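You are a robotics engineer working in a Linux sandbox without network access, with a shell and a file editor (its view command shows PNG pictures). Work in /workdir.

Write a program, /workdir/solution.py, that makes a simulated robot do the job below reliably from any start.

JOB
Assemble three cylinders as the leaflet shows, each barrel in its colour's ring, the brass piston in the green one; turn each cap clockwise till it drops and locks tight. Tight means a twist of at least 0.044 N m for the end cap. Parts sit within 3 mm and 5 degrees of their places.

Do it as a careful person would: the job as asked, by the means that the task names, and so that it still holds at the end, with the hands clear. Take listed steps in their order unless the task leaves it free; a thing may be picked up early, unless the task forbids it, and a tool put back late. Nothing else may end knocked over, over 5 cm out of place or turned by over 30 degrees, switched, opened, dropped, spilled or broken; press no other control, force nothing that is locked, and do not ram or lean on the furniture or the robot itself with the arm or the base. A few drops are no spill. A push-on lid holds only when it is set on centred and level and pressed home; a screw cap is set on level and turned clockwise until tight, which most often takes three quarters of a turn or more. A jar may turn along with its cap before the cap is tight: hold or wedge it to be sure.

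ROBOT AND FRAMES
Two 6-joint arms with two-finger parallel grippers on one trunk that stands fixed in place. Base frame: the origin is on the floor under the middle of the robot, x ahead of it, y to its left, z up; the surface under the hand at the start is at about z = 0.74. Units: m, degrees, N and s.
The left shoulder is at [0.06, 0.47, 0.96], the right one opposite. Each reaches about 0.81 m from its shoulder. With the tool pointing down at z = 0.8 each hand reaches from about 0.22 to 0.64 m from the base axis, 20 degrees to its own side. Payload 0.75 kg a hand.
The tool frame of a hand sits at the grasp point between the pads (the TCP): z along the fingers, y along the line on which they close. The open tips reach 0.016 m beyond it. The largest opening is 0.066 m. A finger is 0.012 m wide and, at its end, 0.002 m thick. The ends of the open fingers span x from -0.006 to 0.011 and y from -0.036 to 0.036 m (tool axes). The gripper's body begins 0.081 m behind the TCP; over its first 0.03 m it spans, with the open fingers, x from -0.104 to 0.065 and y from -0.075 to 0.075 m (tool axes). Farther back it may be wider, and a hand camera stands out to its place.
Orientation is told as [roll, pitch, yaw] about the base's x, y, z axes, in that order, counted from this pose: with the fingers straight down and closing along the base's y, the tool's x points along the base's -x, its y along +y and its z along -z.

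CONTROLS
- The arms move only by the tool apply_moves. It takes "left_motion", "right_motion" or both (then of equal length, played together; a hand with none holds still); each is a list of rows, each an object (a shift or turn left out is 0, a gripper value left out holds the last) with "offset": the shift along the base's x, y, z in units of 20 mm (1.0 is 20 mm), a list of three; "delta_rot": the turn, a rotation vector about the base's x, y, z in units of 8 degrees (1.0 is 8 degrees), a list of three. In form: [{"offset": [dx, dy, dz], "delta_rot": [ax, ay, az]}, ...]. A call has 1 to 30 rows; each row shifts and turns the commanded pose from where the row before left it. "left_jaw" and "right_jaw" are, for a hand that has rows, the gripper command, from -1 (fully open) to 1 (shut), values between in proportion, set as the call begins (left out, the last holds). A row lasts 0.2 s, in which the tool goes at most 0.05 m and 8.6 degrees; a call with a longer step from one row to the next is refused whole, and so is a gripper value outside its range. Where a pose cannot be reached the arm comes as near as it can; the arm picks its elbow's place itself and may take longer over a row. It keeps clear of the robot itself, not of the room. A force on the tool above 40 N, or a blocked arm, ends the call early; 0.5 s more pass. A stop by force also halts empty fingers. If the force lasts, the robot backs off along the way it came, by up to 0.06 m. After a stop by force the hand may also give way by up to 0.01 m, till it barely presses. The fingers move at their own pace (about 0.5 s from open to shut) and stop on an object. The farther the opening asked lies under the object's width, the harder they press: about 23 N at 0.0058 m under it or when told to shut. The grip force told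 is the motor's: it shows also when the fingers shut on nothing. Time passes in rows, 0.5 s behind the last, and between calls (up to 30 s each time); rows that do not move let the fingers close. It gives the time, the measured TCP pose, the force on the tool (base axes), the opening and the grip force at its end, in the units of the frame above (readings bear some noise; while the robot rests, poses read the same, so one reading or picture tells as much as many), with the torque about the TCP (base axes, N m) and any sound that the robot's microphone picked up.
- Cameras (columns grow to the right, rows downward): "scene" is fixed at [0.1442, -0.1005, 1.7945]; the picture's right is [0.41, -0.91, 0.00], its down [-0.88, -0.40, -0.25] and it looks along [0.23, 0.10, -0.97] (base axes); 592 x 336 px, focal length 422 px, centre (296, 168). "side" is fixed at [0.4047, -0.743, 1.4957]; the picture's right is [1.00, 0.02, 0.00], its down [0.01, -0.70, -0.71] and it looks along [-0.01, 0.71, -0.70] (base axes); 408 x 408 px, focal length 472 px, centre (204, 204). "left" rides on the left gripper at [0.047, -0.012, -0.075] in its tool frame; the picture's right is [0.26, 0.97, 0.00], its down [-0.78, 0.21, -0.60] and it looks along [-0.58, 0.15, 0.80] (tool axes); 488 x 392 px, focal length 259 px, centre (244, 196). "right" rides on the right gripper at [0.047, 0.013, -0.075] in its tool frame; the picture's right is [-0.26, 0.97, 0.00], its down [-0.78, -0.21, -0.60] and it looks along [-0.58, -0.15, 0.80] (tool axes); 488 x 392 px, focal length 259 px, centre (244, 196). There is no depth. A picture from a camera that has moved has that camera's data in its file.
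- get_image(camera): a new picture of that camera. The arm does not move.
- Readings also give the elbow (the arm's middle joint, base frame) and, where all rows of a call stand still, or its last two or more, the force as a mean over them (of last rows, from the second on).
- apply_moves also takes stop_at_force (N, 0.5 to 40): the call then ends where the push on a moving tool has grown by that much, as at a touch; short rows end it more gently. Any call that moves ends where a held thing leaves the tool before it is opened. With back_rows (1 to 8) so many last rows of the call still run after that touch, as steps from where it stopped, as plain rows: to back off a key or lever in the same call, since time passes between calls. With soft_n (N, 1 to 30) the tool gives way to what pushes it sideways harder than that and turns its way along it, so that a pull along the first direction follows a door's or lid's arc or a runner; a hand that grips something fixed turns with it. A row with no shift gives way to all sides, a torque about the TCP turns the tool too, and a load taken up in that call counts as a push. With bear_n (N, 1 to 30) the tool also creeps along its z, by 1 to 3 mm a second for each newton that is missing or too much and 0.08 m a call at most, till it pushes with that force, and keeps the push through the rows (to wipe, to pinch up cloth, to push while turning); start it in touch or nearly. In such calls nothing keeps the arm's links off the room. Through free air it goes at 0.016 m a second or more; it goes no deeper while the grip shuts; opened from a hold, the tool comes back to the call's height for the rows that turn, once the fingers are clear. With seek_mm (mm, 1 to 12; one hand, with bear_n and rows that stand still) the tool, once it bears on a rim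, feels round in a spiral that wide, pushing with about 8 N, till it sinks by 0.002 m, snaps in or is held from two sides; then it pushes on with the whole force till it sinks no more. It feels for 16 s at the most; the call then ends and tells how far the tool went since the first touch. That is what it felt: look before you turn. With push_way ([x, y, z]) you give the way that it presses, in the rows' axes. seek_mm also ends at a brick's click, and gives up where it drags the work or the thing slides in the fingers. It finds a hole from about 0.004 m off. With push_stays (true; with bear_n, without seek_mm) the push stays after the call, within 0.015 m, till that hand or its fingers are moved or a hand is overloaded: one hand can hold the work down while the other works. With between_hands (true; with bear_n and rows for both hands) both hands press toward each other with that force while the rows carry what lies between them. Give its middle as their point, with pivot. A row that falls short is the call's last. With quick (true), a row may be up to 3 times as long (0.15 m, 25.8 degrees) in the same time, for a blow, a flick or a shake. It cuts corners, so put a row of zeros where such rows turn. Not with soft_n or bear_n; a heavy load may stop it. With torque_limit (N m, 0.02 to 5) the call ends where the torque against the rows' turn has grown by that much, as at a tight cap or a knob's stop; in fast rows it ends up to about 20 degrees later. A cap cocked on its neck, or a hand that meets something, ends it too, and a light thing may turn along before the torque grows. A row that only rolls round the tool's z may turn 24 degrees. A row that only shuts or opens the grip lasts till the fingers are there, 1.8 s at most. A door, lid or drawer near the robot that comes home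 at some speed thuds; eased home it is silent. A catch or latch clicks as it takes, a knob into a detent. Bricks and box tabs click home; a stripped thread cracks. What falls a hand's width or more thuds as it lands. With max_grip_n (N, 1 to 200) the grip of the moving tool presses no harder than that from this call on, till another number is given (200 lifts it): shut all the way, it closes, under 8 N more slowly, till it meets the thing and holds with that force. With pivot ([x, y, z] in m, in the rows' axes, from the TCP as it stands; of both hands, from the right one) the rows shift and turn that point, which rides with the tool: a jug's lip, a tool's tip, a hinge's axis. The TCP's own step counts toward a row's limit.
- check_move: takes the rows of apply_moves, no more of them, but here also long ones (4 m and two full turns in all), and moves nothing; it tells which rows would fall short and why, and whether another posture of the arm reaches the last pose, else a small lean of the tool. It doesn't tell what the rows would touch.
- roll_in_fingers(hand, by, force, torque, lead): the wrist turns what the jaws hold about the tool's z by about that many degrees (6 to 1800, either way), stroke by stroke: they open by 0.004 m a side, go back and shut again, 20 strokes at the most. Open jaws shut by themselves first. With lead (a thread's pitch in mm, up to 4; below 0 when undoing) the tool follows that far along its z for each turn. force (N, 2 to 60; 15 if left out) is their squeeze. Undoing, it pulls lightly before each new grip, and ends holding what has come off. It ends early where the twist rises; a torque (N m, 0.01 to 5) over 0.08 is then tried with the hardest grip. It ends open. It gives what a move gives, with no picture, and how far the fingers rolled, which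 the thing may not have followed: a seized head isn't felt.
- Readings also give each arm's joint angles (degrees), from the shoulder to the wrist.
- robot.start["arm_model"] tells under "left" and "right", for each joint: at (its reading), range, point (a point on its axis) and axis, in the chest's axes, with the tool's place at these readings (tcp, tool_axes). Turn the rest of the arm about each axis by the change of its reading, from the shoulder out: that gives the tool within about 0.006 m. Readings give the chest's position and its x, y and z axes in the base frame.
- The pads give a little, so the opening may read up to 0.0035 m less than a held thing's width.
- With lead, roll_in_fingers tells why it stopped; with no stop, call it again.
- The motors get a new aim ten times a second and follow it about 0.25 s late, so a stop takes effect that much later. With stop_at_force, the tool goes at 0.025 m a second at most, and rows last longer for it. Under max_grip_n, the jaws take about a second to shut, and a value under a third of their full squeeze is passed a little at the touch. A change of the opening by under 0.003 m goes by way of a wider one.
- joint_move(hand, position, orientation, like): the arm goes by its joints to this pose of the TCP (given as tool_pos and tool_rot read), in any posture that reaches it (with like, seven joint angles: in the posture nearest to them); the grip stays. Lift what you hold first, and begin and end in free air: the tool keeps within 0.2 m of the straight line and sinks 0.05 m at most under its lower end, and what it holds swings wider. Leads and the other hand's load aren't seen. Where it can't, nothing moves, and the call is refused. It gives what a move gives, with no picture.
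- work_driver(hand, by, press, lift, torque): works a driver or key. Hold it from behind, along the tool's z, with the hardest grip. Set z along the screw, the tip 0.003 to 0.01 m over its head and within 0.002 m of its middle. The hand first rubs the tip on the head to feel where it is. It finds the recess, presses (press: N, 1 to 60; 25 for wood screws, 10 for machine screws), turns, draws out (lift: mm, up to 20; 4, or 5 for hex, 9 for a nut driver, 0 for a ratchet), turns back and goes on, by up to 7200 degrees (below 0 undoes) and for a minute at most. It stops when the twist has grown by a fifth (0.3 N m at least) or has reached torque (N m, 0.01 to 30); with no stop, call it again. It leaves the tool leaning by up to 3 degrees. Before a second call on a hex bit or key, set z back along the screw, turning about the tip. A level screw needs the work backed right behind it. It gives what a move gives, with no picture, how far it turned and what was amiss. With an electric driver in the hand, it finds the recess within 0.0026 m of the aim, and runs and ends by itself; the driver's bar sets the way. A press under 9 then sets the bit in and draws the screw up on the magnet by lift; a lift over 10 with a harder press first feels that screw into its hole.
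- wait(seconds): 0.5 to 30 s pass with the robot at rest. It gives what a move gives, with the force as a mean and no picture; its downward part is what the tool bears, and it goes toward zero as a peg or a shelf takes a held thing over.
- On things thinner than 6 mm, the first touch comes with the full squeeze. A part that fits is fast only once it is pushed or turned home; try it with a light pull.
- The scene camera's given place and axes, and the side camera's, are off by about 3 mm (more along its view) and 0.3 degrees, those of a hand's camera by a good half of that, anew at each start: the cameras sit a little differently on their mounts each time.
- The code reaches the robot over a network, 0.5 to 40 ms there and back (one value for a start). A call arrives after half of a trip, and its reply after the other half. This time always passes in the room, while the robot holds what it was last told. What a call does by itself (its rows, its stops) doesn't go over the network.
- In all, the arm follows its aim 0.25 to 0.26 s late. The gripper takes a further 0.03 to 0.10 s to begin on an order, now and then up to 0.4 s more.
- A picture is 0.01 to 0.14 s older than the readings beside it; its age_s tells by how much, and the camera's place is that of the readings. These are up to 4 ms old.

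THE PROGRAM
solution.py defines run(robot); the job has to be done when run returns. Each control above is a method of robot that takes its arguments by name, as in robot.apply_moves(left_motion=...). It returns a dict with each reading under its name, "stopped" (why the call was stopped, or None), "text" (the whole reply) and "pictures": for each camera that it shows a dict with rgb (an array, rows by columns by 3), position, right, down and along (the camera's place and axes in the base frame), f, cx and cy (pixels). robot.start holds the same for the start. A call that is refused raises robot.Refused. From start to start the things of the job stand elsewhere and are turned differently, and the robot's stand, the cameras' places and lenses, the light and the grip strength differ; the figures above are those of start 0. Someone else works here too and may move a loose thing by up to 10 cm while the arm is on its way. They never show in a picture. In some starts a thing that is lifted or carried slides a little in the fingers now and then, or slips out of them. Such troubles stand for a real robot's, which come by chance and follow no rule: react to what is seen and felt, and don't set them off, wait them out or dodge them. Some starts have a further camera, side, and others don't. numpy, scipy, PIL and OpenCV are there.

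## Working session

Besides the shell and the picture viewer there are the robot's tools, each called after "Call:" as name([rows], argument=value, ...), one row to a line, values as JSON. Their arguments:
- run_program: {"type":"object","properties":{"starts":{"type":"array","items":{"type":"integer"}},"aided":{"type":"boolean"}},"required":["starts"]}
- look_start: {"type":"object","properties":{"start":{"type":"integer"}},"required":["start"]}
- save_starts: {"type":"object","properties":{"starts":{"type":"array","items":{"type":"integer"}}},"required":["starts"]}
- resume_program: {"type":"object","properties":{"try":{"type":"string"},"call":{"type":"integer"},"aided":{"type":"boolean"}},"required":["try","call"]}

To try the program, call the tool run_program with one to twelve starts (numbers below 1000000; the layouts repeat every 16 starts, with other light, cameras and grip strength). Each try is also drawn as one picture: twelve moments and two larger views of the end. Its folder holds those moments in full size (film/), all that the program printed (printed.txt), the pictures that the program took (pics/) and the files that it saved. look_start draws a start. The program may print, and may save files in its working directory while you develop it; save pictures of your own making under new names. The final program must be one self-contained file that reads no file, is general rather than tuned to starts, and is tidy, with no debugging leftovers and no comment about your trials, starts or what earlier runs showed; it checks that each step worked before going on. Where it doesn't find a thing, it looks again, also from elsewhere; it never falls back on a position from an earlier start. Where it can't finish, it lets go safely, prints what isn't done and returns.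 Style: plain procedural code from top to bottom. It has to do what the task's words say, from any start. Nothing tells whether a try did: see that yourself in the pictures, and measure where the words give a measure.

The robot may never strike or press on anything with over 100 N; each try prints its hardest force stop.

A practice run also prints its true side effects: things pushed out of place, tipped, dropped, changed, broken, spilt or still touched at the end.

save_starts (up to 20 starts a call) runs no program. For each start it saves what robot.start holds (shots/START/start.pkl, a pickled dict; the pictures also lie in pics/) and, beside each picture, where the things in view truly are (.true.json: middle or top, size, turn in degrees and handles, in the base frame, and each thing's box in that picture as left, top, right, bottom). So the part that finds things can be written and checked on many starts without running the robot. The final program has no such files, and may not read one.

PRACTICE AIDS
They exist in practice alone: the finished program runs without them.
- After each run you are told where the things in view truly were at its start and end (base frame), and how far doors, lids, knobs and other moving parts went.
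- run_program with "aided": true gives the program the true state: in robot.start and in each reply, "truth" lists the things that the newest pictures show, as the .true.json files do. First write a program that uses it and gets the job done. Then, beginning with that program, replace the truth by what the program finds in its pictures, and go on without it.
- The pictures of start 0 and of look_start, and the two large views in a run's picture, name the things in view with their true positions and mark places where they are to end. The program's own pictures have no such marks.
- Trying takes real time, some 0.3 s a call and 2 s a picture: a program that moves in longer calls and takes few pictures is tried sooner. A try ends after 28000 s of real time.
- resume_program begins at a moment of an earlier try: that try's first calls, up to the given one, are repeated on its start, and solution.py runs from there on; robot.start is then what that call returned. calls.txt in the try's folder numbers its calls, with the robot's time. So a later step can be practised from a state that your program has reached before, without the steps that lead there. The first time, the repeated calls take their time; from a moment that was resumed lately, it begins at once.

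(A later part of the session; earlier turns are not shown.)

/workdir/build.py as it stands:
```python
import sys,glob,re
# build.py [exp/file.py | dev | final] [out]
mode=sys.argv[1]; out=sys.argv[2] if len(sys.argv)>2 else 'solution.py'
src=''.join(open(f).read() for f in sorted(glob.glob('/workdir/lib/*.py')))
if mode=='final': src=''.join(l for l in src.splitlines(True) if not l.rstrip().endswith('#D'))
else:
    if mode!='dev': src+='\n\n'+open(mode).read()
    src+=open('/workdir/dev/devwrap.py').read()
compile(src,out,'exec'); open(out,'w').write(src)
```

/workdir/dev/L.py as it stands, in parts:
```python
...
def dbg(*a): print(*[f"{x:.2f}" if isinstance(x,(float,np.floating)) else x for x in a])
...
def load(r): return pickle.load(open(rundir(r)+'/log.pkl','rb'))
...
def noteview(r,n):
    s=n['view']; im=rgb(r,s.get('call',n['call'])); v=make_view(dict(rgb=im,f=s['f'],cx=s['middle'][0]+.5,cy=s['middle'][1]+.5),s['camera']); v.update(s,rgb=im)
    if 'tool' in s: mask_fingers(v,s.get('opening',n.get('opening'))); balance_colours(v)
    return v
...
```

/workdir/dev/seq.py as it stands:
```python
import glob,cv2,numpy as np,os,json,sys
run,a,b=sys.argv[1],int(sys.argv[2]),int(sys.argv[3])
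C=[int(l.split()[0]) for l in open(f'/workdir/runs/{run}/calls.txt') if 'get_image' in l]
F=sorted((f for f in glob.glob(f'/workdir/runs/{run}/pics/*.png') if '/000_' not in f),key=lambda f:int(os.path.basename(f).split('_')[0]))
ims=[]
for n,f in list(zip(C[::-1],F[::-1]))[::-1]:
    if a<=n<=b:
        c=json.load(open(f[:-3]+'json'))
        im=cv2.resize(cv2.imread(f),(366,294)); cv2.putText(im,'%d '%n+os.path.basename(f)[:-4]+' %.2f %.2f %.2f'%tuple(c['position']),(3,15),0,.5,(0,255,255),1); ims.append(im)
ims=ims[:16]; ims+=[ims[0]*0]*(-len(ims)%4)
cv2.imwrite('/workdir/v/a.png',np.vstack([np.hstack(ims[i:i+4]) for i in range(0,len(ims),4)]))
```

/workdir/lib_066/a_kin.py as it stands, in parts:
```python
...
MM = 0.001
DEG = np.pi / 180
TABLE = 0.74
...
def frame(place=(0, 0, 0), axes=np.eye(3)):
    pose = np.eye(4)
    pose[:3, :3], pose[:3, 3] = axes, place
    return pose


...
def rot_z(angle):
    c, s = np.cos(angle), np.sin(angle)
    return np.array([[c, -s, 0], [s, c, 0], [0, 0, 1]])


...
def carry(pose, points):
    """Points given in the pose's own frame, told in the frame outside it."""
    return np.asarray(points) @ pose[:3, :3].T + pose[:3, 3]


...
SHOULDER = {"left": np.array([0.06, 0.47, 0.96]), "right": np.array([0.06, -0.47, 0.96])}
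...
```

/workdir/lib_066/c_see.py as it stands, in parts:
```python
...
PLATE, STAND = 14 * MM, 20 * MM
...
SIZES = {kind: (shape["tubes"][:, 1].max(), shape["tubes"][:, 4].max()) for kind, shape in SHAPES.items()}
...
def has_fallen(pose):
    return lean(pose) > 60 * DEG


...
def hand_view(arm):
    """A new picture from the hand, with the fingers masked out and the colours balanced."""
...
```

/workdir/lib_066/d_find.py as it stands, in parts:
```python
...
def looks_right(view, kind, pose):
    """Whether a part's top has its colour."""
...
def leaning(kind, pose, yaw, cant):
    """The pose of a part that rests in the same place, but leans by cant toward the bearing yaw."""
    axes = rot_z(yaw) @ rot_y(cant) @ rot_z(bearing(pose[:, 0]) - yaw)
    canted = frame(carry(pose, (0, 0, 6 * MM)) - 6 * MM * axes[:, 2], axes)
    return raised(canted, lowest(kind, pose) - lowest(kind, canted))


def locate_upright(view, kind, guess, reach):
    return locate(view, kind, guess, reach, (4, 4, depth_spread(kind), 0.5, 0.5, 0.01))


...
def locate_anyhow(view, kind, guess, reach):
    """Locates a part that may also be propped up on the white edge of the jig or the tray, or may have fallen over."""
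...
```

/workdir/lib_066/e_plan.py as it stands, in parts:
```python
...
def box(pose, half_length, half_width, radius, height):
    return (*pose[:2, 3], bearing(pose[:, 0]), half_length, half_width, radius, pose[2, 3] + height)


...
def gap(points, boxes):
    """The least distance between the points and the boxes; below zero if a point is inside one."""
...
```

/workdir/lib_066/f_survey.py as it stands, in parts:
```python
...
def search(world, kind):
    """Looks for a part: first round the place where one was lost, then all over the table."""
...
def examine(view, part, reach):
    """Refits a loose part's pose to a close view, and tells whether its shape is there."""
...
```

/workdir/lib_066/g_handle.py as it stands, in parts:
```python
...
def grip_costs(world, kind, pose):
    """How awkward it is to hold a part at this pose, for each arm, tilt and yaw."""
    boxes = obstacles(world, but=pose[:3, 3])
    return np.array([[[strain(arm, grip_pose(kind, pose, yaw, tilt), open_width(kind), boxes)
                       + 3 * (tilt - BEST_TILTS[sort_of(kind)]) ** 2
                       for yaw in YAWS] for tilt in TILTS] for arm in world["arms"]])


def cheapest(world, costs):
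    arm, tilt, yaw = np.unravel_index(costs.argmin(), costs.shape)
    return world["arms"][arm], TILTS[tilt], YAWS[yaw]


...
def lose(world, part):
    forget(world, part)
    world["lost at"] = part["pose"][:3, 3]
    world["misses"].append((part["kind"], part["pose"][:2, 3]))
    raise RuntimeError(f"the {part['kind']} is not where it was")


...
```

```bash
cd /workdir; grep -E "^\[(29[0-9]|30[0-9]|31[0-9]|32[0-9]|33[0-9]|34[0-9])\]" runs/062_start427/dbg.txt | grep -v " jig " | cut -c1-130; grep -n "def examine" -A10 lib/f_survey.py | cut -c1-130; grep -n "def settle" -A18 lib/b_move.py | cut -c1-130; grep -n "examine(" lib/*.py | cut -c1-150
```

```text
[290]   closed 6.30
[292]   slides [0.84 0.71 0.44 0.33]
[292]   held 0.84 [ 0.52  0.01  0.   -0.    2.12 -0.  ] lean 2.10 T<piston 444,100,774 y-67 t2>
[293] STOPPED stopped in row 10 (left hand): the held thing left the tool; the commanded pose is now the measured one
[294] TROUBLE stopped in row 10 (left hand): the held thing left the tool; the commanded pose is now the measured one
[299]   inner red piston False 0.28 0.00 T<piston 462,114,747 y3 t109>
[299]   gap error -2.42
[299] TROUBLE the red piston is not where it was
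[302] STEP red piston white
[306]   examine red piston 0.93 [-0.08 -1.01 -0.  ] lean 109.66 T<piston 462,114,747 y3 t109>
[306]  plan red piston [459.51 105.11 750.82] left tilt -34.00 yaw 80.00 cost 25.56 False
[308]   examine red piston 0.88 [-0.7  -0.3  -0.11] lean 109.73 T<piston 462,114,747 y3 t109>
[321]    unsettled [-1.53  4.59 -9.78  0.63  0.61 -0.4 ]
[321]   at grip [ 1.39 -4.29  9.39 -0.75 -1.19 -0.34]
[322]   closed 0.00
[322] TROUBLE the fingers have missed the red piston
[325] STEP red piston white
[325]  plan red piston [458.81 104.82 750.71] left tilt -40.00 yaw 80.00 cost 24.90 False
[327]   examine red piston 0.10 [ 11.12  -4.79 -10.94] lean 0.01 T<piston 416,137,747 y74 t109>
[327] TROUBLE the red piston is not where it was
[330] STEP red piston white
[334]   examine red piston 0.93 [0.24 0.12 0.  ] lean 109.33 T<piston 416,137,747 y74 t109>
[334]  plan red piston [406.86 141.91 750.82] left tilt -20.00 yaw 330.00 cost 9.66 False
[336]   examine red piston 0.92 [-0.92  1.22 -0.  ] lean 109.35 T<piston 416,137,747 y74 t109>
[345]   at grip [-0.64  0.41 -0.42 -0.1   0.06  0.8 ]
[346]   closed 6.30
[348]   slides [0.67 0.68 0.22 0.19]
[348]   held 0.67 [-0.73 -0.03  0.   -0.   -0.64 -0.  ] lean 110.05 T<piston 415,139,773 y72 t109>
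[348]  set down [368.12  -7.71 750.83] 109.24
193:def examine(view, part, reach):
194-    """Refits a loose part's pose to a close view, and tells whether its shape is there."""
195-    pose, score = locate_anyhow(view, part["kind"], part["pose"], reach)
196-    dbg("  examine", part["kind"], score, step_between(part["pose"], pose)[:3] / MM, "lean", lean(pose) / DEG, tru(pose, part[
197-    note("examine", view=slim(view), fits=[(part["kind"], pose)])  #D
198-    if score > 0.38:
199-        part.update(pose=pose, score=score, range=0.0)
200-    return score > 0.38
201-
202-
203-def turned_to_gap(view, barrel):
148:def settle(arm, goal, across=0.9 * MM, upward=1.6 * MM, point=PINCH, tries=10):
149-    """In free air: trims the joints till a point of the tool is where the goal pose has it.
150-
151-    The big joints move in jerks, so the last millimetres are left to the wrist.
152-    """
153-    for _ in range(tries):
154-        pose = true_pose(arm)
155-        miss = np.r_[carry(goal, point) - carry(pose, point), step_between(pose, goal)[3:]]
156-        if length(miss[:2]) < across and abs(miss[2]) < upward and length(miss[3:5]) < DEG + across / WRIST:
157-            return True
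158-        off = abs(joints_for(arm, goal) - arm["q"]) / DEG
159-        free = np.array([off[0] > 0.3, abs(miss[2]) > 0.8 * upward or off[2] > 0.8, off[2] > 0.8, 1, 1, 1])
160-        trim(arm, 0.6 * joint_step(arm, miss, point, free))
161-    dbg("   unsettled", miss / np.repeat([MM, DEG], 3))  #D
162-    return False
163-
164-
165-def jaw_order(arm, opening, force=200):
166-    return {arm["hand"] + "_jaw": float(np.clip(1 - 2 * opening / FULL_OPENING, -1, 1)), "max_grip_n": force}
lib/f_survey.py:175:            if view and examine(view, hint, 10 * MM) and looks_right(view, kind, hint["pose"]):
lib/f_survey.py:193:def examine(view, part, reach):
lib/g_handle.py:92:    if not view or not examine(view, cap, 15 * MM):
lib/g_handle.py:113:        there = examine(view, part, 15 * MM) and (tilt > 33 * DEG or looks_right(view, part["kind"], part["pose"]))
lib/g_handle.py:128:    if not has_fallen(part["pose"]) and not examine(hand_view(arm), part, 4 * MM):
```

```bash
cd /workdir; dev/e <<'EOF'
sub('f','''def examine(view, part, reach):
    """Refits a loose part's pose to a close view, and tells whether its shape is there."""
    pose, score = locate_anyhow(view, part["kind"], part["pose"], reach)
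''','''def examine(world, view, part, reach):
    """Refits a loose part's pose to a close view, and tells whether its shape is there.

    A part that seems to lie with its top inside the jig's plate is only mirrored in the plate's side.
    """
    kind = part["kind"]
    pose, score = locate_anyhow(view, kind, part["pose"], reach)
    if gap(carry(pose, [(0, 0, SIZES[kind][1])]), np.array([plate_box(world)])) < -MM:
        pose, score = locate_upright(view, kind, leaning(kind, part["pose"], 0, 0), reach)
''')
sub('f','examine(view, hint, 10 * MM)','examine(world, view, hint, 10 * MM)')
sub('g','not examine(view, cap, 15 * MM)','not examine(world, view, cap, 15 * MM)')
sub('g','''        there = examine(view, part, 15 * MM) and (tilt > 33 * DEG or looks_right(view, part["kind"], part["pose"]))
''','''        there = (examine(world, view, part, 15 * MM)
                 and (tilt > 33 * DEG or looks_right(view, part["kind"], part["pose"])))
''')
sub('g','''    if not has_fallen(part["pose"]) and not examine(hand_view(arm), part, 4 * MM):
        lose(world, part)
''','''    if not has_fallen(part["pose"]):
        there = examine(world, hand_view(arm), part, 4 * MM)
        if not there or has_fallen(part["pose"]):
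            lose(world, part)
''')
sub('e','''def obstacles(world, but=None):''','''def plate_box(world):
    return box(world["jig"], *PLATE_HALVES, 0, 0)


def obstacles(world, but=None):''')
sub('e','''        boxes += [box(world["jig"], 0.04, 0.126, 0, 0)]
''','''        boxes += [plate_box(world)]
''')
sub('d','< (0.04, 0.126))','< PLATE_HALVES)')
sub('c','''PLATE, STAND = 14 * MM, 20 * MM
''','''PLATE, STAND = 14 * MM, 20 * MM
PLATE_HALVES = (40 * MM, 126 * MM)
''')
sub('b','''    The big joints move in jerks, so the last millimetres are left to the wrist.
''','''    The big joints move in jerks, so the last millimetres are left to the wrist. A hand that has
    landed on something is urged no farther.
''')
sub('b','''            return True
        off = abs(''','''            return True
        if arm["push"] > LANDED and miss[2] < -3 * MM:
            dbg("NOTE landed")  #D
            break
        off = abs(''')
sub('b','''PINCH = np.array([4.2, 0, 12]) * MM
''','''PINCH = np.array([4.2, 0, 12]) * MM
# An upward force of so many newtons shows that the hand has landed on something.
LANDED = 12.0
''')
EOF
cd dev; python3 - <<'EOF'
from L import *
r='065_start446'; D=load(r); jig=[n for n in D['notes'] if n['tag']=='mat'][0]['jig']
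N=[n for n in D['notes'] if n['tag']=='examine' and n['view']['call'] in (298,300)]
part=dict(kind='red piston',pose=N[0]['fits'][0][1])
print(examine({'jig':jig},noteview(r,N[1]),part,4*MM),part['pose'][:3,3]/MM)
arms=[{'hand':'right','errors':np.zeros(15),'shunned':[]}]
w={'arms':arms,'jig':None,'leaflet':None,'stand':[],'loose':[],'fitted':[]}
for kind in ('spring','red piston','yellow barrel','cap'):
    out=[]
    for d in np.arange(.72,.765,.005):
        c=grip_costs(w,kind,frame((*(SHOULDER['right'][:2]+d*rot_z(37*DEG)[:2,0]),TABLE))); a,t,y=cheapest(w,c); out.append('%d:%d/%d'%(round(d*1000),c.min(),round(t/DEG)))
    print(kind,*out)
EOF
grep -h "errors" ../runs/065_start449/dbg.txt | head -3; cd ..; python3 dev/seq.py 068_start611233 490 540
```

```text
  examine red piston 0.63 [-0.07  0.4  -0.05] lean 0.09 
True [469.18 -74.46 739.95]
spring 720:8/-40 725:11/47 730:14/47 735:18/52 740:21/52 745:60/-27 750:60/-27 755:60/-27 760:60/-27 765:60/-27
red piston 720:8/-40 725:10/47 730:12/47 735:15/52 740:17/52 745:27/57 750:60/-20 755:60/-20 760:60/-20 765:60/-20
yellow barrel 720:8/-40 725:10/47 730:12/47 735:14/52 740:17/52 745:27/57 750:60/-20 755:60/-20 760:60/-20 765:60/-20
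cap 720:8/47 725:10/47 730:13/47 735:23/52 740:44/57 745:60/0 750:60/0 755:60/0 760:60/0 765:60/0
```

View /workdir/v/a.png

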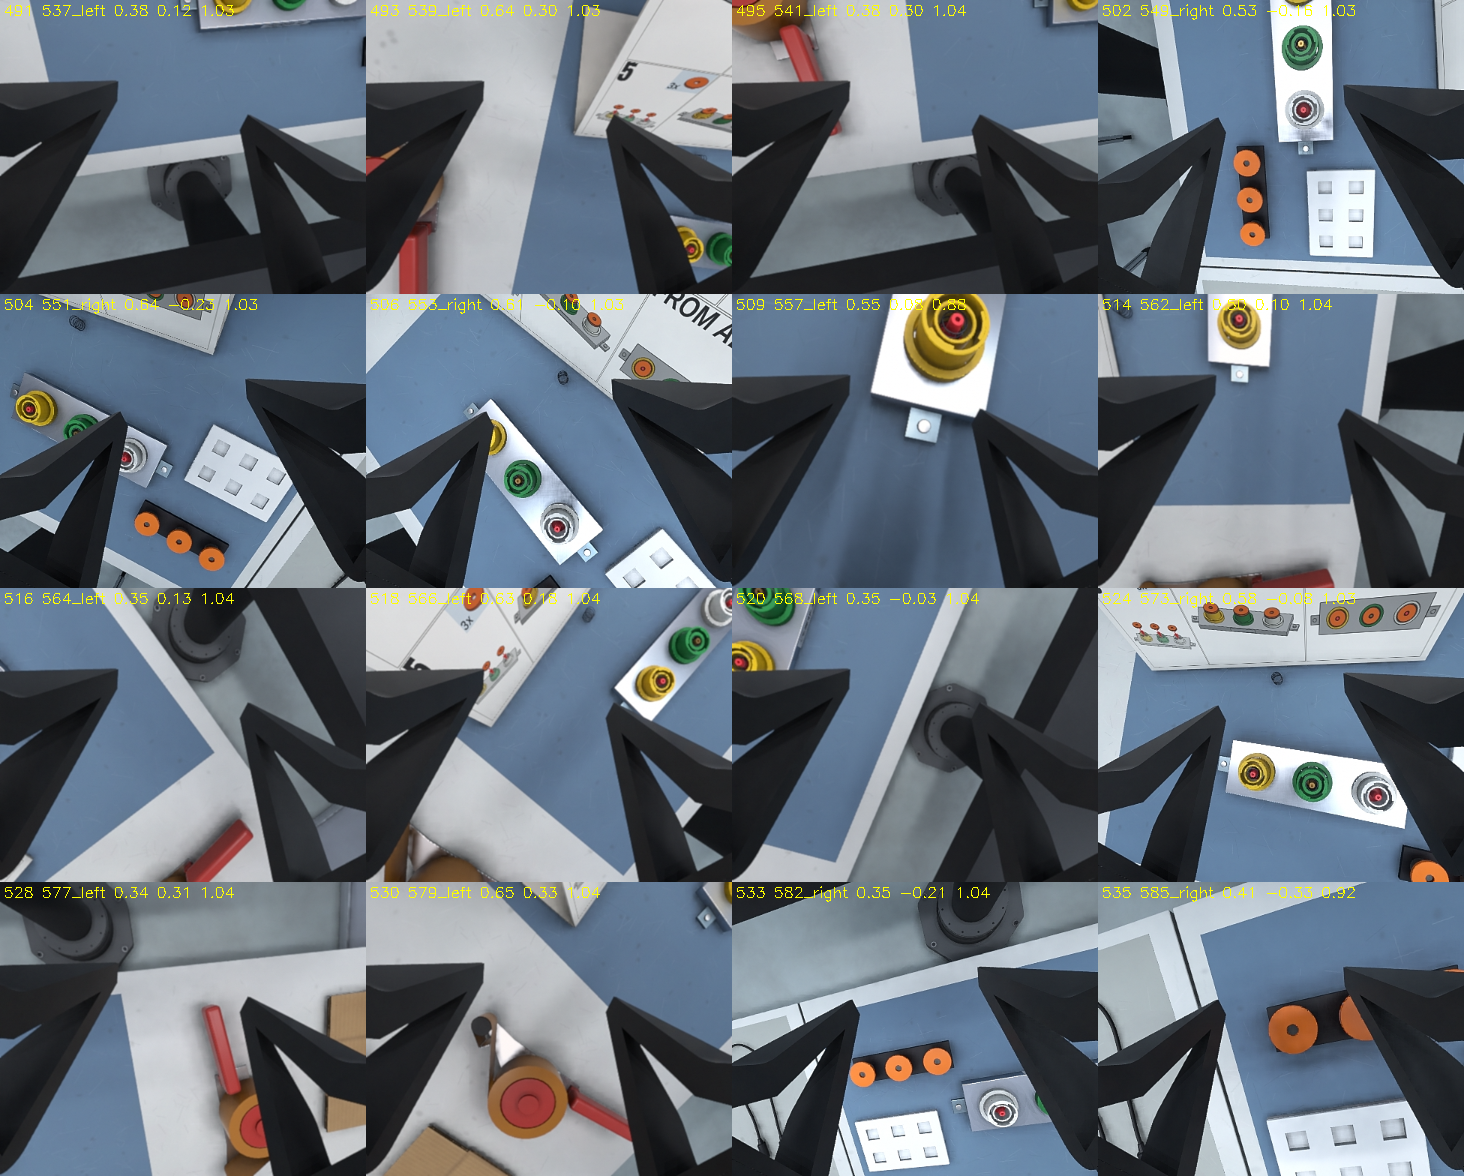

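```bash
cd /workdir; dev/e <<'EOF'
sub('f','''f"no {kind} is to be seen"''','''f"no {kind} is found within reach"''')
EOF
python3 build.py final; python3 dev/lint.py | tail -n +2; python3 build.py dev
```

```text
(no output)
```

Call:
run_program(starts=[766782,446,462,478,455,471], aided=true)

```text
start 766782: the program ran to its end; ended at 1064 s after 777 calls; force stops 0; side effects: none; picture: runs/069_start766782/film.png
truly, at the start (base frame, m): wide-bore barrel middle [0.477, 0.202, 0.752], turned 64.0 degrees; large piston middle [0.28, 0.051, 0.751], turned 146.0 degrees; coil spring middle [0.303, -0.291, 0.748], turned 162.0 degrees; narrow-bore barrel middle [0.491, 0.126, 0.752], turned -34.0 degrees; small piston middle [0.604, -0.254, 0.751], turned -156.0 degrees; coil spring middle [0.284, -0.002, 0.748], turned -43.0 degrees; wide-bore barrel middle [0.345, 0.023, 0.752], turned 33.0 degrees; large piston middle [0.471, -0.067, 0.751], turned 82.0 degrees; coil spring middle [0.581, -0.315, 0.748], turned -4.0 degrees; end cap middle [0.362, -0.127, 0.764], turned -121.0 degrees; end cap middle [0.332, -0.177, 0.764], turned -86.0 degrees; end cap middle [0.303, -0.227, 0.764], turned -51.0 degrees; cap stand middle [0.332, -0.177, 0.752], turned -121.0 degrees; small parts tray middle [0.47, -0.225, 0.744], turned -90.0 degrees; red tape gun middle [0.409, 0.519, 0.769], turned 10.0 degrees; leaflet middle [0.667, -0.011, 0.873], turned -94.0 degrees
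truly, at the end (base frame, m): wide-bore barrel middle [0.42, 0.1, 0.766], turned -100.0 degrees; large piston middle [0.421, 0.1, 0.767], turned 5.0 degrees; coil spring middle [0.42, -0.06, 0.769], turned 113.0 degrees; narrow-bore barrel middle [0.42, 0.02, 0.766], turned -160.0 degrees; small piston middle [0.42, 0.02, 0.767], turned 130.0 degrees; coil spring middle [0.421, 0.1, 0.769], turned -180.0 degrees; wide-bore barrel middle [0.42, -0.06, 0.766], turned 103.0 degrees; large piston middle [0.42, -0.06, 0.767], turned -48.0 degrees; coil spring middle [0.419, 0.02, 0.769], turned -124.0 degrees; end cap middle [0.42, 0.1, 0.779], turned 147.0 degrees; end cap middle [0.42, 0.02, 0.779], turned -49.0 degrees; end cap middle [0.42, -0.06, 0.779], turned 101.0 degrees; red tape gun middle [0.409, 0.519, 0.769], turned 10.0 degrees; black lead middle [0.328, -0.475, 0.743]; black plug middle [0.455, -0.451, 0.746], turned -90.0 degrees; black plug middle [0.455, -0.499, 0.746], turned -90.0 degrees
calls 777 real 590 cpu 85

start 446: the program ran to its end; ended at 969 s after 718 calls; force stops 0; side effects: none; picture: runs/069_start446/film.png
truly, at the start (base frame, m): wide-bore barrel middle [0.477, 0.202, 0.752], turned 64.0 degrees; large piston middle [0.28, 0.051, 0.751], turned 146.0 degrees; coil spring middle [0.303, -0.291, 0.748], turned 162.0 degrees; narrow-bore barrel middle [0.491, 0.126, 0.752], turned -34.0 degrees; small piston middle [0.604, -0.254, 0.751], turned -156.0 degrees; wide-bore barrel middle [0.345, 0.023, 0.752], turned 33.0 degrees; large piston middle [0.471, -0.067, 0.751], turned 82.0 degrees; coil spring middle [0.581, -0.315, 0.748], turned -4.0 degrees; end cap middle [0.362, -0.127, 0.764],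 turned -121.0 degrees; end cap middle [0.333, -0.177, 0.764], turned -86.0 degrees; end cap middle [0.303, -0.227, 0.764], turned -51.0 degrees; cap stand middle [0.333, -0.177, 0.752], turned -121.0 degrees; small parts tray middle [0.47, -0.225, 0.744], turned -90.0 degrees; leaflet middle [0.667, -0.011, 0.873], turned -94.0 degrees; black plug middle [0.455, -0.451, 0.746], turned -90.0 degrees; black lead middle [0.328, -0.475, 0.743]
truly, at the end (base frame, m): wide-bore barrel middle [0.42, 0.1, 0.766], turned -99.0 degrees; large piston middle [0.419, 0.101, 0.767], turned 18.0 degrees; coil spring middle [0.42, 0.02, 0.769], turned 147.0 degrees; narrow-bore barrel middle [0.42, 0.02, 0.766], turned -179.0 degrees; small piston middle [0.419, 0.02, 0.767], turned 117.0 degrees; wide-bore barrel middle [0.419, -0.06, 0.766], turned -121.0 degrees; large piston middle [0.419, -0.059, 0.767], turned -40.0 degrees; coil spring middle [0.419, -0.059, 0.769], turned -100.0 degrees; end cap middle [0.42, 0.1, 0.779], turned 145.0 degrees; end cap middle [0.419, -0.06, 0.779], turned 121.0 degrees; end cap middle [0.42, 0.02, 0.779], turned -61.0 degrees; red tape gun middle [0.409, 0.519, 0.769], turned 10.0 degrees; black lead middle [0.328, -0.475, 0.743]; black plug middle [0.455, -0.451, 0.746], turned -90.0 degrees; black plug middle [0.455, -0.499, 0.746], turned -90.0 degrees; blue plug middle [0.455, -0.601, 0.746], turned -90.0 degrees
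truly, parts that move: brown carton right wall turns from 90 (shut) to 0 (open) degrees: 2 at the start, 2 to 2 on the way, 2 at the end
calls 718 real 493 cpu 55

start 462: the program ran to its end; ended at 1211 s after 903 calls; force stops 0; side effects: none; picture: runs/069_start462/film.png
truly, at the start (base frame, m): wide-bore barrel middle [0.477, 0.202, 0.752], turned 64.0 degrees; large piston middle [0.28, 0.051, 0.751], turned 146.0 degrees; coil spring middle [0.303, -0.291, 0.748], turned 162.0 degrees; narrow-bore barrel middle [0.491, 0.126, 0.752], turned -34.0 degrees; small piston middle [0.604, -0.254, 0.751], turned -156.0 degrees; coil spring middle [0.284, -0.002, 0.748], turned -43.0 degrees; wide-bore barrel middle [0.345, 0.023, 0.752], turned 33.0 degrees; large piston middle [0.471, -0.067, 0.751], turned 82.0 degrees; coil spring middle [0.581, -0.315, 0.748], turned -4.0 degrees; end cap middle [0.362, -0.127, 0.764], turned -121.0 degrees; end cap middle [0.333, -0.177, 0.764], turned -86.0 degrees; end cap middle [0.303, -0.227, 0.764], turned -51.0 degrees; cap stand middle [0.333, -0.177, 0.752], turned -121.0 degrees; small parts tray middle [0.47, -0.225, 0.744], turned -90.0 degrees; leaflet middle [0.667, -0.011, 0.873], turned -94.0 degrees
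truly, at the end (base frame, m): wide-bore barrel middle [0.42, 0.101, 0.766], turned -104.0 degrees; large piston middle [0.421, 0.1, 0.767], turned 19.0 degrees; coil spring middle [0.42, 0.02, 0.769], turned 149.0 degrees; narrow-bore barrel middle [0.42, 0.02, 0.766], turned 180.0 degrees; small piston middle [0.42, 0.02, 0.767], turned 119.0 degrees; coil spring middle [0.422, 0.1, 0.769], turned 179.0 degrees; wide-bore barrel middle [0.42, -0.06, 0.766], turned -124.0 degrees; large piston middle [0.42, -0.06, 0.767], turned -37.0 degrees; coil spring middle [0.419, -0.061, 0.769], turned -106.0 degrees; end cap middle [0.42, 0.101, 0.779], turned -96.0 degrees; end cap middle [0.42, 0.02, 0.779], turned -55.0 degrees; end cap middle [0.42, -0.06, 0.779], turned 119.0 degrees; red tape gun middle [0.409, 0.519, 0.769], turned 10.0 degrees; black lead middle [0.328, -0.475, 0.743]; black plug middle [0.455, -0.451, 0.746], turned -90.0 degrees; black plug middle [0.455, -0.499, 0.746], turned -90.0 degrees
truly, parts that move: brown carton right top flap turns from 90 (shut) to 0 (open) degrees: -0 at the start, -0 to -0 on the way, -0 at the end
calls 903 real 631 cpu 65

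start 478: the program ran to its end; ended at 987 s after 708 calls; force stops 0; side effects: none; picture: runs/069_start478/film.png
truly, at the start (base frame, m): wide-bore barrel middle [0.477, 0.202, 0.752], turned 64.0 degrees; large piston middle [0.28, 0.051, 0.751], turned 146.0 degrees; coil spring middle [0.303, -0.291, 0.748], turned 162.0 degrees; narrow-bore barrel middle [0.491, 0.126, 0.752], turned -34.0 degrees; small piston middle [0.604, -0.254, 0.751], turned -156.0 degrees; coil spring middle [0.284, -0.002, 0.748], turned -43.0 degrees; wide-bore barrel middle [0.345, 0.023, 0.752], turned 33.0 degrees; large piston middle [0.471, -0.067, 0.751], turned 82.0 degrees; coil spring middle [0.581, -0.315, 0.748], turned -4.0 degrees; end cap middle [0.362, -0.127, 0.764], turned -121.0 degrees; end cap middle [0.333, -0.177, 0.764], turned -86.0 degrees; end cap middle [0.303, -0.227, 0.764], turned -51.0 degrees; cap stand middle [0.333, -0.177, 0.752], turned -121.0 degrees; small parts tray middle [0.47, -0.225, 0.744], turned -90.0 degrees; red tape gun middle [0.409, 0.519, 0.769], turned 10.0 degrees; leaflet middle [0.667, -0.011, 0.873], turned -94.0 degrees
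truly, at the end (base frame, m): wide-bore barrel middle [0.421, 0.1, 0.766], turned -106.0 degrees; large piston middle [0.421, 0.1, 0.767], turned 23.0 degrees; coil spring middle [0.42, -0.059, 0.769], turned -40.0 degrees; narrow-bore barrel middle [0.42, 0.02, 0.766], turned -174.0 degrees; small piston middle [0.419, 0.021, 0.767], turned 108.0 degrees; coil spring middle [0.422, 0.099, 0.769], turned -175.0 degrees; wide-bore barrel middle [0.42, -0.06, 0.766], turned -119.0 degrees; large piston middle [0.42, -0.059, 0.767], turned -44.0 degrees; coil spring middle [0.42, 0.021, 0.769], turned -144.0 degrees; end cap middle [0.421, 0.1, 0.779], turned 135.0 degrees; end cap middle [0.42, -0.06, 0.779], turned 125.0 degrees; end cap middle [0.42, 0.02, 0.779], turned -43.0 degrees; red tape gun middle [0.409, 0.519, 0.769], turned 10.0 degrees; black lead middle [0.328, -0.475, 0.743]; black plug middle [0.455, -0.451, 0.746], turned -90.0 degrees; black plug middle [0.455, -0.499, 0.746], turned -90.0 degrees
calls 708 real 526 cpu 73

start 455: the program ran to its end; ended at 879 s after 654 calls; force stops 0; side effects: none; picture: runs/069_start455/film.png
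truly, at the start (base frame, m): wide-bore barrel middle [0.445, 0.066, 0.752], turned 87.0 degrees; large piston middle [0.194, -0.32, 0.751], turned -65.0 degrees; narrow-bore barrel middle [0.305, -0.033, 0.752], turned 53.0 degrees; small piston middle [0.42, -0.236, 0.751], turned 70.0 degrees; coil spring middle [0.473, -0.068, 0.748], turned -165.0 degrees; wide-bore barrel middle [0.306, 0.093, 0.752], turned 38.0 degrees; large piston middle [0.26, -0.227, 0.751], turned -28.0 degrees; coil spring middle [0.558, -0.381, 0.748], turned 85.0 degrees; end cap middle [0.271, -0.33, 0.764], turned -93.0 degrees; end cap middle [0.268, -0.388, 0.764], turned -58.0 degrees; end cap middle [0.265, -0.446, 0.764], turned -23.0 degrees; small parts tray middle [0.42, -0.375, 0.744], turned -90.0 degrees; cap stand middle [0.268, -0.388, 0.752], turned -93.0 degrees; leaflet middle [0.649, -0.101, 0.873], turned -107.0 degrees; black plug middle [0.405, -0.601, 0.746], turned -90.0 degrees; black lead middle [0.278, -0.625, 0.743]
truly, at the end (base frame, m): wide-bore barrel middle [0.37, -0.05, 0.766], turned -58.0 degrees; large piston middle [0.37, -0.209, 0.767], turned -148.0 degrees; narrow-bore barrel middle [0.37, -0.13, 0.766], turned -80.0 degrees; small piston middle [0.369, -0.13, 0.767], turned -40.0 degrees; wide-bore barrel middle [0.37, -0.21, 0.766], turned -85.0 degrees; large piston middle [0.369, -0.051, 0.767], turned -105.0 degrees; coil spring middle [0.369, -0.208, 0.769], turned 64.0 degrees; end cap middle [0.37, -0.13, 0.779], turned 35.0 degrees; end cap middle [0.37, -0.05, 0.779], turned -178.0 degrees; end cap middle [0.37, -0.21, 0.779], turned -80.0 degrees; red tape gun middle [0.359, 0.369, 0.769], turned 10.0 degrees; cap stand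 middle [0.268, -0.388, 0.752], turned -93.0 degrees; small parts tray middle [0.42, -0.375, 0.744], turned -90.0 degrees; black plug middle [0.405, -0.601, 0.746], turned -90.0 degrees; brown carton back wall middle [0.345, 0.635, 0.751], turned to 178.0 degrees (shut 90.0, open 0.0); black lead middle [0.278, -0.625, 0.743]
truly, parts that move: brown carton right top flap turns from 90 (shut) to 0 (open) degrees: -0 at the start, -0 to -0 on the way, -0 at the end; brown carton right wall turns from 90 (shut) to 0 (open) degrees: 2 at the start, 2 to 2 on the way, 2 at the end; brown carton back wall turns from 90 (shut) to 0 (open) degrees: 178 at the start, 178 to 178 on the way, 178 at the end; brown carton back top flap turns from 90 (shut) to 0 (open) degrees: 0 at the start, 0 to 0 on the way, 0 at the end; brown carton back bottom flap turns from 90 (shut) to 0 (open) degrees: 0 at the start, 0 to 0 on the way, 0 at the end
calls 654 real 480 cpu 52

start 471: the program ran to its end; ended at 920 s after 699 calls; force stops 0; side effects: none; picture: runs/069_start471/film.png
truly, at the start (base frame, m): wide-bore barrel middle [0.445, 0.066, 0.752], turned 87.0 degrees; large piston middle [0.194, -0.32, 0.751], turned -65.0 degrees; coil spring middle [0.261, -0.139, 0.748], turned 90.0 degrees; narrow-bore barrel middle [0.305, -0.033, 0.752], turned 53.0 degrees; small piston middle [0.42, -0.236, 0.751], turned 70.0 degrees; coil spring middle [0.473, -0.068, 0.748], turned -165.0 degrees; wide-bore barrel middle [0.306, 0.093, 0.752], turned 38.0 degrees; large piston middle [0.26, -0.227, 0.751], turned -28.0 degrees; coil spring middle [0.558, -0.381, 0.748], turned 85.0 degrees; end cap middle [0.271, -0.33, 0.764], turned -93.0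 degrees; end cap middle [0.268, -0.388, 0.764], turned -58.0 degrees; end cap middle [0.265, -0.446, 0.764], turned -23.0 degrees; small parts tray middle [0.42, -0.375, 0.744], turned -90.0 degrees; cap stand middle [0.268, -0.388, 0.752], turned -93.0 degrees; leaflet middle [0.649, -0.101, 0.873], turned -107.0 degrees; black plug middle [0.405, -0.601, 0.746], turned -90.0 degrees
truly, at the end (base frame, m): wide-bore barrel middle [0.37, -0.05, 0.766], turned -59.0 degrees; large piston middle [0.37, -0.209, 0.767], turned -155.0 degrees; coil spring middle [0.37, -0.05, 0.769], turned 20.0 degrees; narrow-bore barrel middle [0.37, -0.13, 0.766], turned -83.0 degrees; small piston middle [0.371, -0.13, 0.767], turned -57.0 degrees; coil spring middle [0.371, -0.129, 0.769], turned 51.0 degrees; wide-bore barrel middle [0.37, -0.21, 0.766], turned -88.0 degrees; large piston middle [0.37, -0.05, 0.767], turned -107.0 degrees; coil spring middle [0.369, -0.209, 0.769], turned -16.0 degrees; end cap middle [0.37, -0.05, 0.779], turned 60.0 degrees; end cap middle [0.37, -0.13, 0.779], turned 154.0 degrees; end cap middle [0.37, -0.21, 0.779], turned -87.0 degrees; red tape gun middle [0.359, 0.369, 0.769], turned 10.0 degrees; small parts tray middle [0.42, -0.375, 0.744], turned -90.0 degrees; cap stand middle [0.268, -0.388, 0.752], turned -93.0 degrees; black plug middle [0.405, -0.601, 0.746], turned -90.0 degrees
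truly, parts that move: brown carton right wall turns from 90 (shut) to 0 (open) degrees: 2 at the start, 2 to 2 on the way, 2 at the end; brown carton right top flap turns from 90 (shut) to 0 (open) degrees: -0 at the start, -0 to -0 on the way, -0 at the end; brown carton back wall turns from 90 (shut) to 0 (open) degrees: 178 at the start, 178 to 178 on the way, 178 at the end; brown carton back top flap turns from 90 (shut) to 0 (open) degrees: 0 at the start, 0 to 0 on the way, 0 at the end; brown carton back bottom flap turns from 90 (shut) to 0 (open) degrees: 0 at the start, 0 to 0 on the way, 0 at the end
calls 699 real 505 cpu 54
```

```bash
cd /workdir; dev/s 069 | cut -c1-420; for r in 766782 446 462 478; do grep -A6 "plan red piston \[4[67]" runs/069_start$r/dbg.txt | grep -E "examine|closed" | cut -c1-120; done; grep -c landed runs/069*/dbg.txt
```

```text
069_446 | 387 Cy l u -2 L(779,4) | 485 Cg r -2 <n39> u <n39> L(779,118) | 620 Cw r -2 L(779,2)
069_455 | 386 Cy r -1 L(779,0) | 474 Cg r -1 L(779,115) | 564 Cw r -1 L(779,5)
069_462 | 397 Cy l -3 u <n39> <n39> <n38> <again> l -2 u <n39> <n39> <again> l -3 <n39> <again> l -2 L(779,8) | 705 Cg r -2 L(779,5) | 807 Cw r -3 L(779,3)
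069_471 <o2.0> <o2.5> | 441 Cy r -2 L(779,119) | 523 Cg r -0 L(779,117) | 612 Cw r -1 L(779,1)
069_478 | 425 Cy l -1 L(779,1) | 518 Cg r -1 L(779,11) | 613 Cw r -1 L(779,4)
069_766782 | 242 Pw r -7 -7 + | 462 Cy l -0 L(779,7) | 557 Cg r -3 <n39> L(779,111) | 674 Cw r -0 L(779,118)
[245]   examine red piston 0.50 [-0.8  -0.07  0.  ] lean 0.21 T<piston 471,-67,751 y82 t0>
[247]   examine red piston 0.54 [-0.18  0.29 -0.03] lean 0.18 T<piston 471,-67,751 y82 t0>
[253]   closed 6.50
[238]   examine red piston 0.67 [-0.85 -0.05  0.  ] lean 0.35 T<piston 471,-67,751 y82 t0>
[240]   examine red piston 0.66 [-0.09  0.53  0.  ] lean 0.30 T<piston 471,-67,751 y82 t0>
[244]   closed 6.60
[244]   examine red piston 0.54 [-1.31  0.04  0.  ] lean 0.14 T<piston 471,-67,751 y82 t0>
[246]   examine red piston 0.64 [-0.24  0.14  0.  ] lean 0.22 T<piston 471,-67,751 y82 t0>
[253]   closed 6.20
[254]   examine red piston 0.60 [-1.45 -0.08  0.  ] lean 0.23 T<piston 471,-67,751 y82 t0>
[256]   examine red piston 0.47 [-0.01  0.25 -0.04] lean 0.58 T<piston 471,-67,751 y82 t0>
[265]   closed 6.30
runs/069_start446/dbg.txt:0
runs/069_start455/dbg.txt:0
runs/069_start462/dbg.txt:0
runs/069_start471/dbg.txt:0
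runs/069_start478/dbg.txt:0
runs/069_start766782/dbg.txt:0
```

```bash
cd /workdir; awk -F'[][]' '$2>=397 && $2<=660' runs/069_start462/dbg.txt | grep -E "lug err|gap err|plan|lower|  cap |held|unsettled" | cut -c1-150 | awk '/held/{h=$0; next} /lower/{print h} {print}'
```

```text
[397]   gap error 1.26
[399]   lug error 5.00
[399]  plan cap [ 357.71 -125.92  758.21] left tilt 30.00 yaw 300.00 cost 8.17 True
[417]   held 0.77 [ 0.32  0.23 -0.83 -1.55 -0.48  0.87] lean 0.03 T<cap 421,102,793 y-160 t2>
[438]   lower 17 [-1.05 -0.21  3.05] 7 T<cap 419,101,783 y-160 t1>
[444]   cap 0.77 [-5.51  1.77  3.    1.14  5.58 -0.  ] T<cap 416,101,783 y-156 t6> T<barrel 420,100,766 y34 t0>
[457]    unsettled [-1.11  1.43 -1.01  0.7   0.14 -0.58]
[464]   cap 0.81 [-5.47  1.46  3.7   2.78  5.78 -0.  ] T<cap 416,101,783 y-158 t7> T<barrel 420,100,766 y33 t0>
[476]   cap 0.83 [-2.79  0.39  3.38  1.94  4.99 -0.  ] T<cap 418,100,782 y-159 t6> T<barrel 420,100,766 y33 t0>
[493]   cap 0.81 [-1.61 -0.85  2.43 -0.48  3.94 -0.  ] T<cap 419,100,782 y-159 t4> T<barrel 420,99,766 y35 t0>
[493]  plan cap [416.58 104.47 777.99] left tilt 0.00 yaw 330.00 cost 0.05 True
[515]   held 0.82 [-0.62  0.32 -1.39  1.24  1.48 -0.  ] lean 0.08 T<cap 419,102,793 y167 t2>
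[532]   lower 15 [ 0.08 -0.17  1.5 ] 7 T<cap 419,100,783 y167 t2>
[538]   cap 0.82 [-0.48  0.86  2.91  0.69 -0.18  0.  ] T<cap 419,101,783 y167 t0> T<barrel 420,100,766 y34 t0>
[551]    unsettled [ 0.09  1.25  0.64  0.46  0.06 -0.38]
[558]   cap 0.78 [ 0.05 -0.52  2.96  0.8  -2.66 -0.  ] T<cap 420,99,783 y164 t0> T<barrel 420,100,766 y31 t0>
[571]   cap 0.78 [ 0.01 -0.02  4.13  1.49 -0.7   0.  ] T<cap 419,100,783 y164 t0> T<barrel 419,100,766 y30 t0>
[571]  plan cap [416.58 104.47 777.99] left tilt 0.00 yaw 90.00 cost 0.05 True
[584]   held 0.89 [-0.26  0.25 -0.06 -0.18  0.03 -0.  ] lean 0.36 T<cap 418,99,792 y127 t0>
[603]   lower 15 [-0.48  0.08  3.01] 7 T<cap 420,100,783 y127 t1>
[609]   cap 0.87 [ 0.21 -0.14  3.94 -0.74  0.59  0.  ] T<cap 420,100,783 y127 t0> T<barrel 419,100,766 y31 t0>
[624]   cap 0.77 [ 0.7  -0.49  3.58  0.02 -0.46  0.  ] T<cap 421,99,783 y122 t0> T<barrel 420,100,766 y31 t0>
[624]  plan cap [416.58 104.47 777.99] left tilt 0.00 yaw 330.00 cost 0.05 True
[637]   held 0.78 [-0.3   0.25 -0.15 -0.19 -0.   -0.  ] lean 0.49 T<cap 419,101,790 y85 t0>
[651]   lower 13 [-0.43 -0.4   1.58] 7 T<cap 420,100,782 y84 t1>
[657]   cap 0.82 [ 0.01  0.22 -0.09  0.26  0.35  0.  ] T<cap 420,100,779 y85 t0> T<barrel 420,100,766 y32 t0>
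```

```bash
cd /workdir; python3 - <<'EOF'
import glob,re,collections
first=collections.defaultdict(lambda:[0,0]); later=collections.defaultdict(lambda:[0,0]); n_again=0; n=0
for f in sorted(glob.glob('runs/06[12459]_*/dbg.txt')+glob.glob('runs/05[3-9]_*/dbg.txt')):
    seq=[]; st=None
    def flush():
        if seq:
            d=(seq[0][1]-seq[0][2])%120; (first if st=='first' else later)[d//3*3][seq[-1][0]>780]+=1
    for l in open(f):
        if 'lug error' in l: flush(); seq=[]; st='first'; n+=1
        elif 'plan cap' in l and '777.9' in l or 'plan cap' in l and '778.' in l: flush(); seq=[]; st='again'
        m=re.search(r'  cap .*T<cap -?\d+,-?\d+,(\d+) y(-?\d+) t\d+> T<barrel \S+ y(-?\d+)',l)
        if m: seq.append([int(x) for x in m.groups()])
    flush()
print(n); print('first',sorted(first.items())); print('later',sorted(later.items()))
EOF
```

```text
224
first [(15, [1, 0]), (27, [2, 0]), (30, [2, 0]), (33, [1, 0]), (36, [7, 0]), (39, [18, 0]), (42, [52, 1]), (45, [71, 0]), (48, [39, 1]), (51, [14, 0]), (54, [9, 0]), (57, [1, 0]), (69, [1, 0]), (102, [0, 1]), (105, [0, 1]), (108, [0, 1])]
later [(0, [0, 1]), (12, [0, 1]), (27, [1, 0]), (45, [1, 0]), (51, [1, 0]), (63, [1, 0]), (69, [1, 0]), (72, [0, 1]), (84, [0, 1]), (96, [0, 1])]
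```

```bash
cd /workdir; python3 build.py final; python3 dev/lint.py | tail -n +2 | cut -c1-200; cp solution.py solution_070.py; rm -rf lib_070; cp -r lib lib_070; grep -nE "truth|open\(|dbg|note\(|#D|pickle|_LOG" solution.py; diff solution_066.py solution.py | grep -c '^[<>]'; md5sum solution.py
```

```text
43
3c6608785da7b69ace528f2f39d7cc89  solution.py
```

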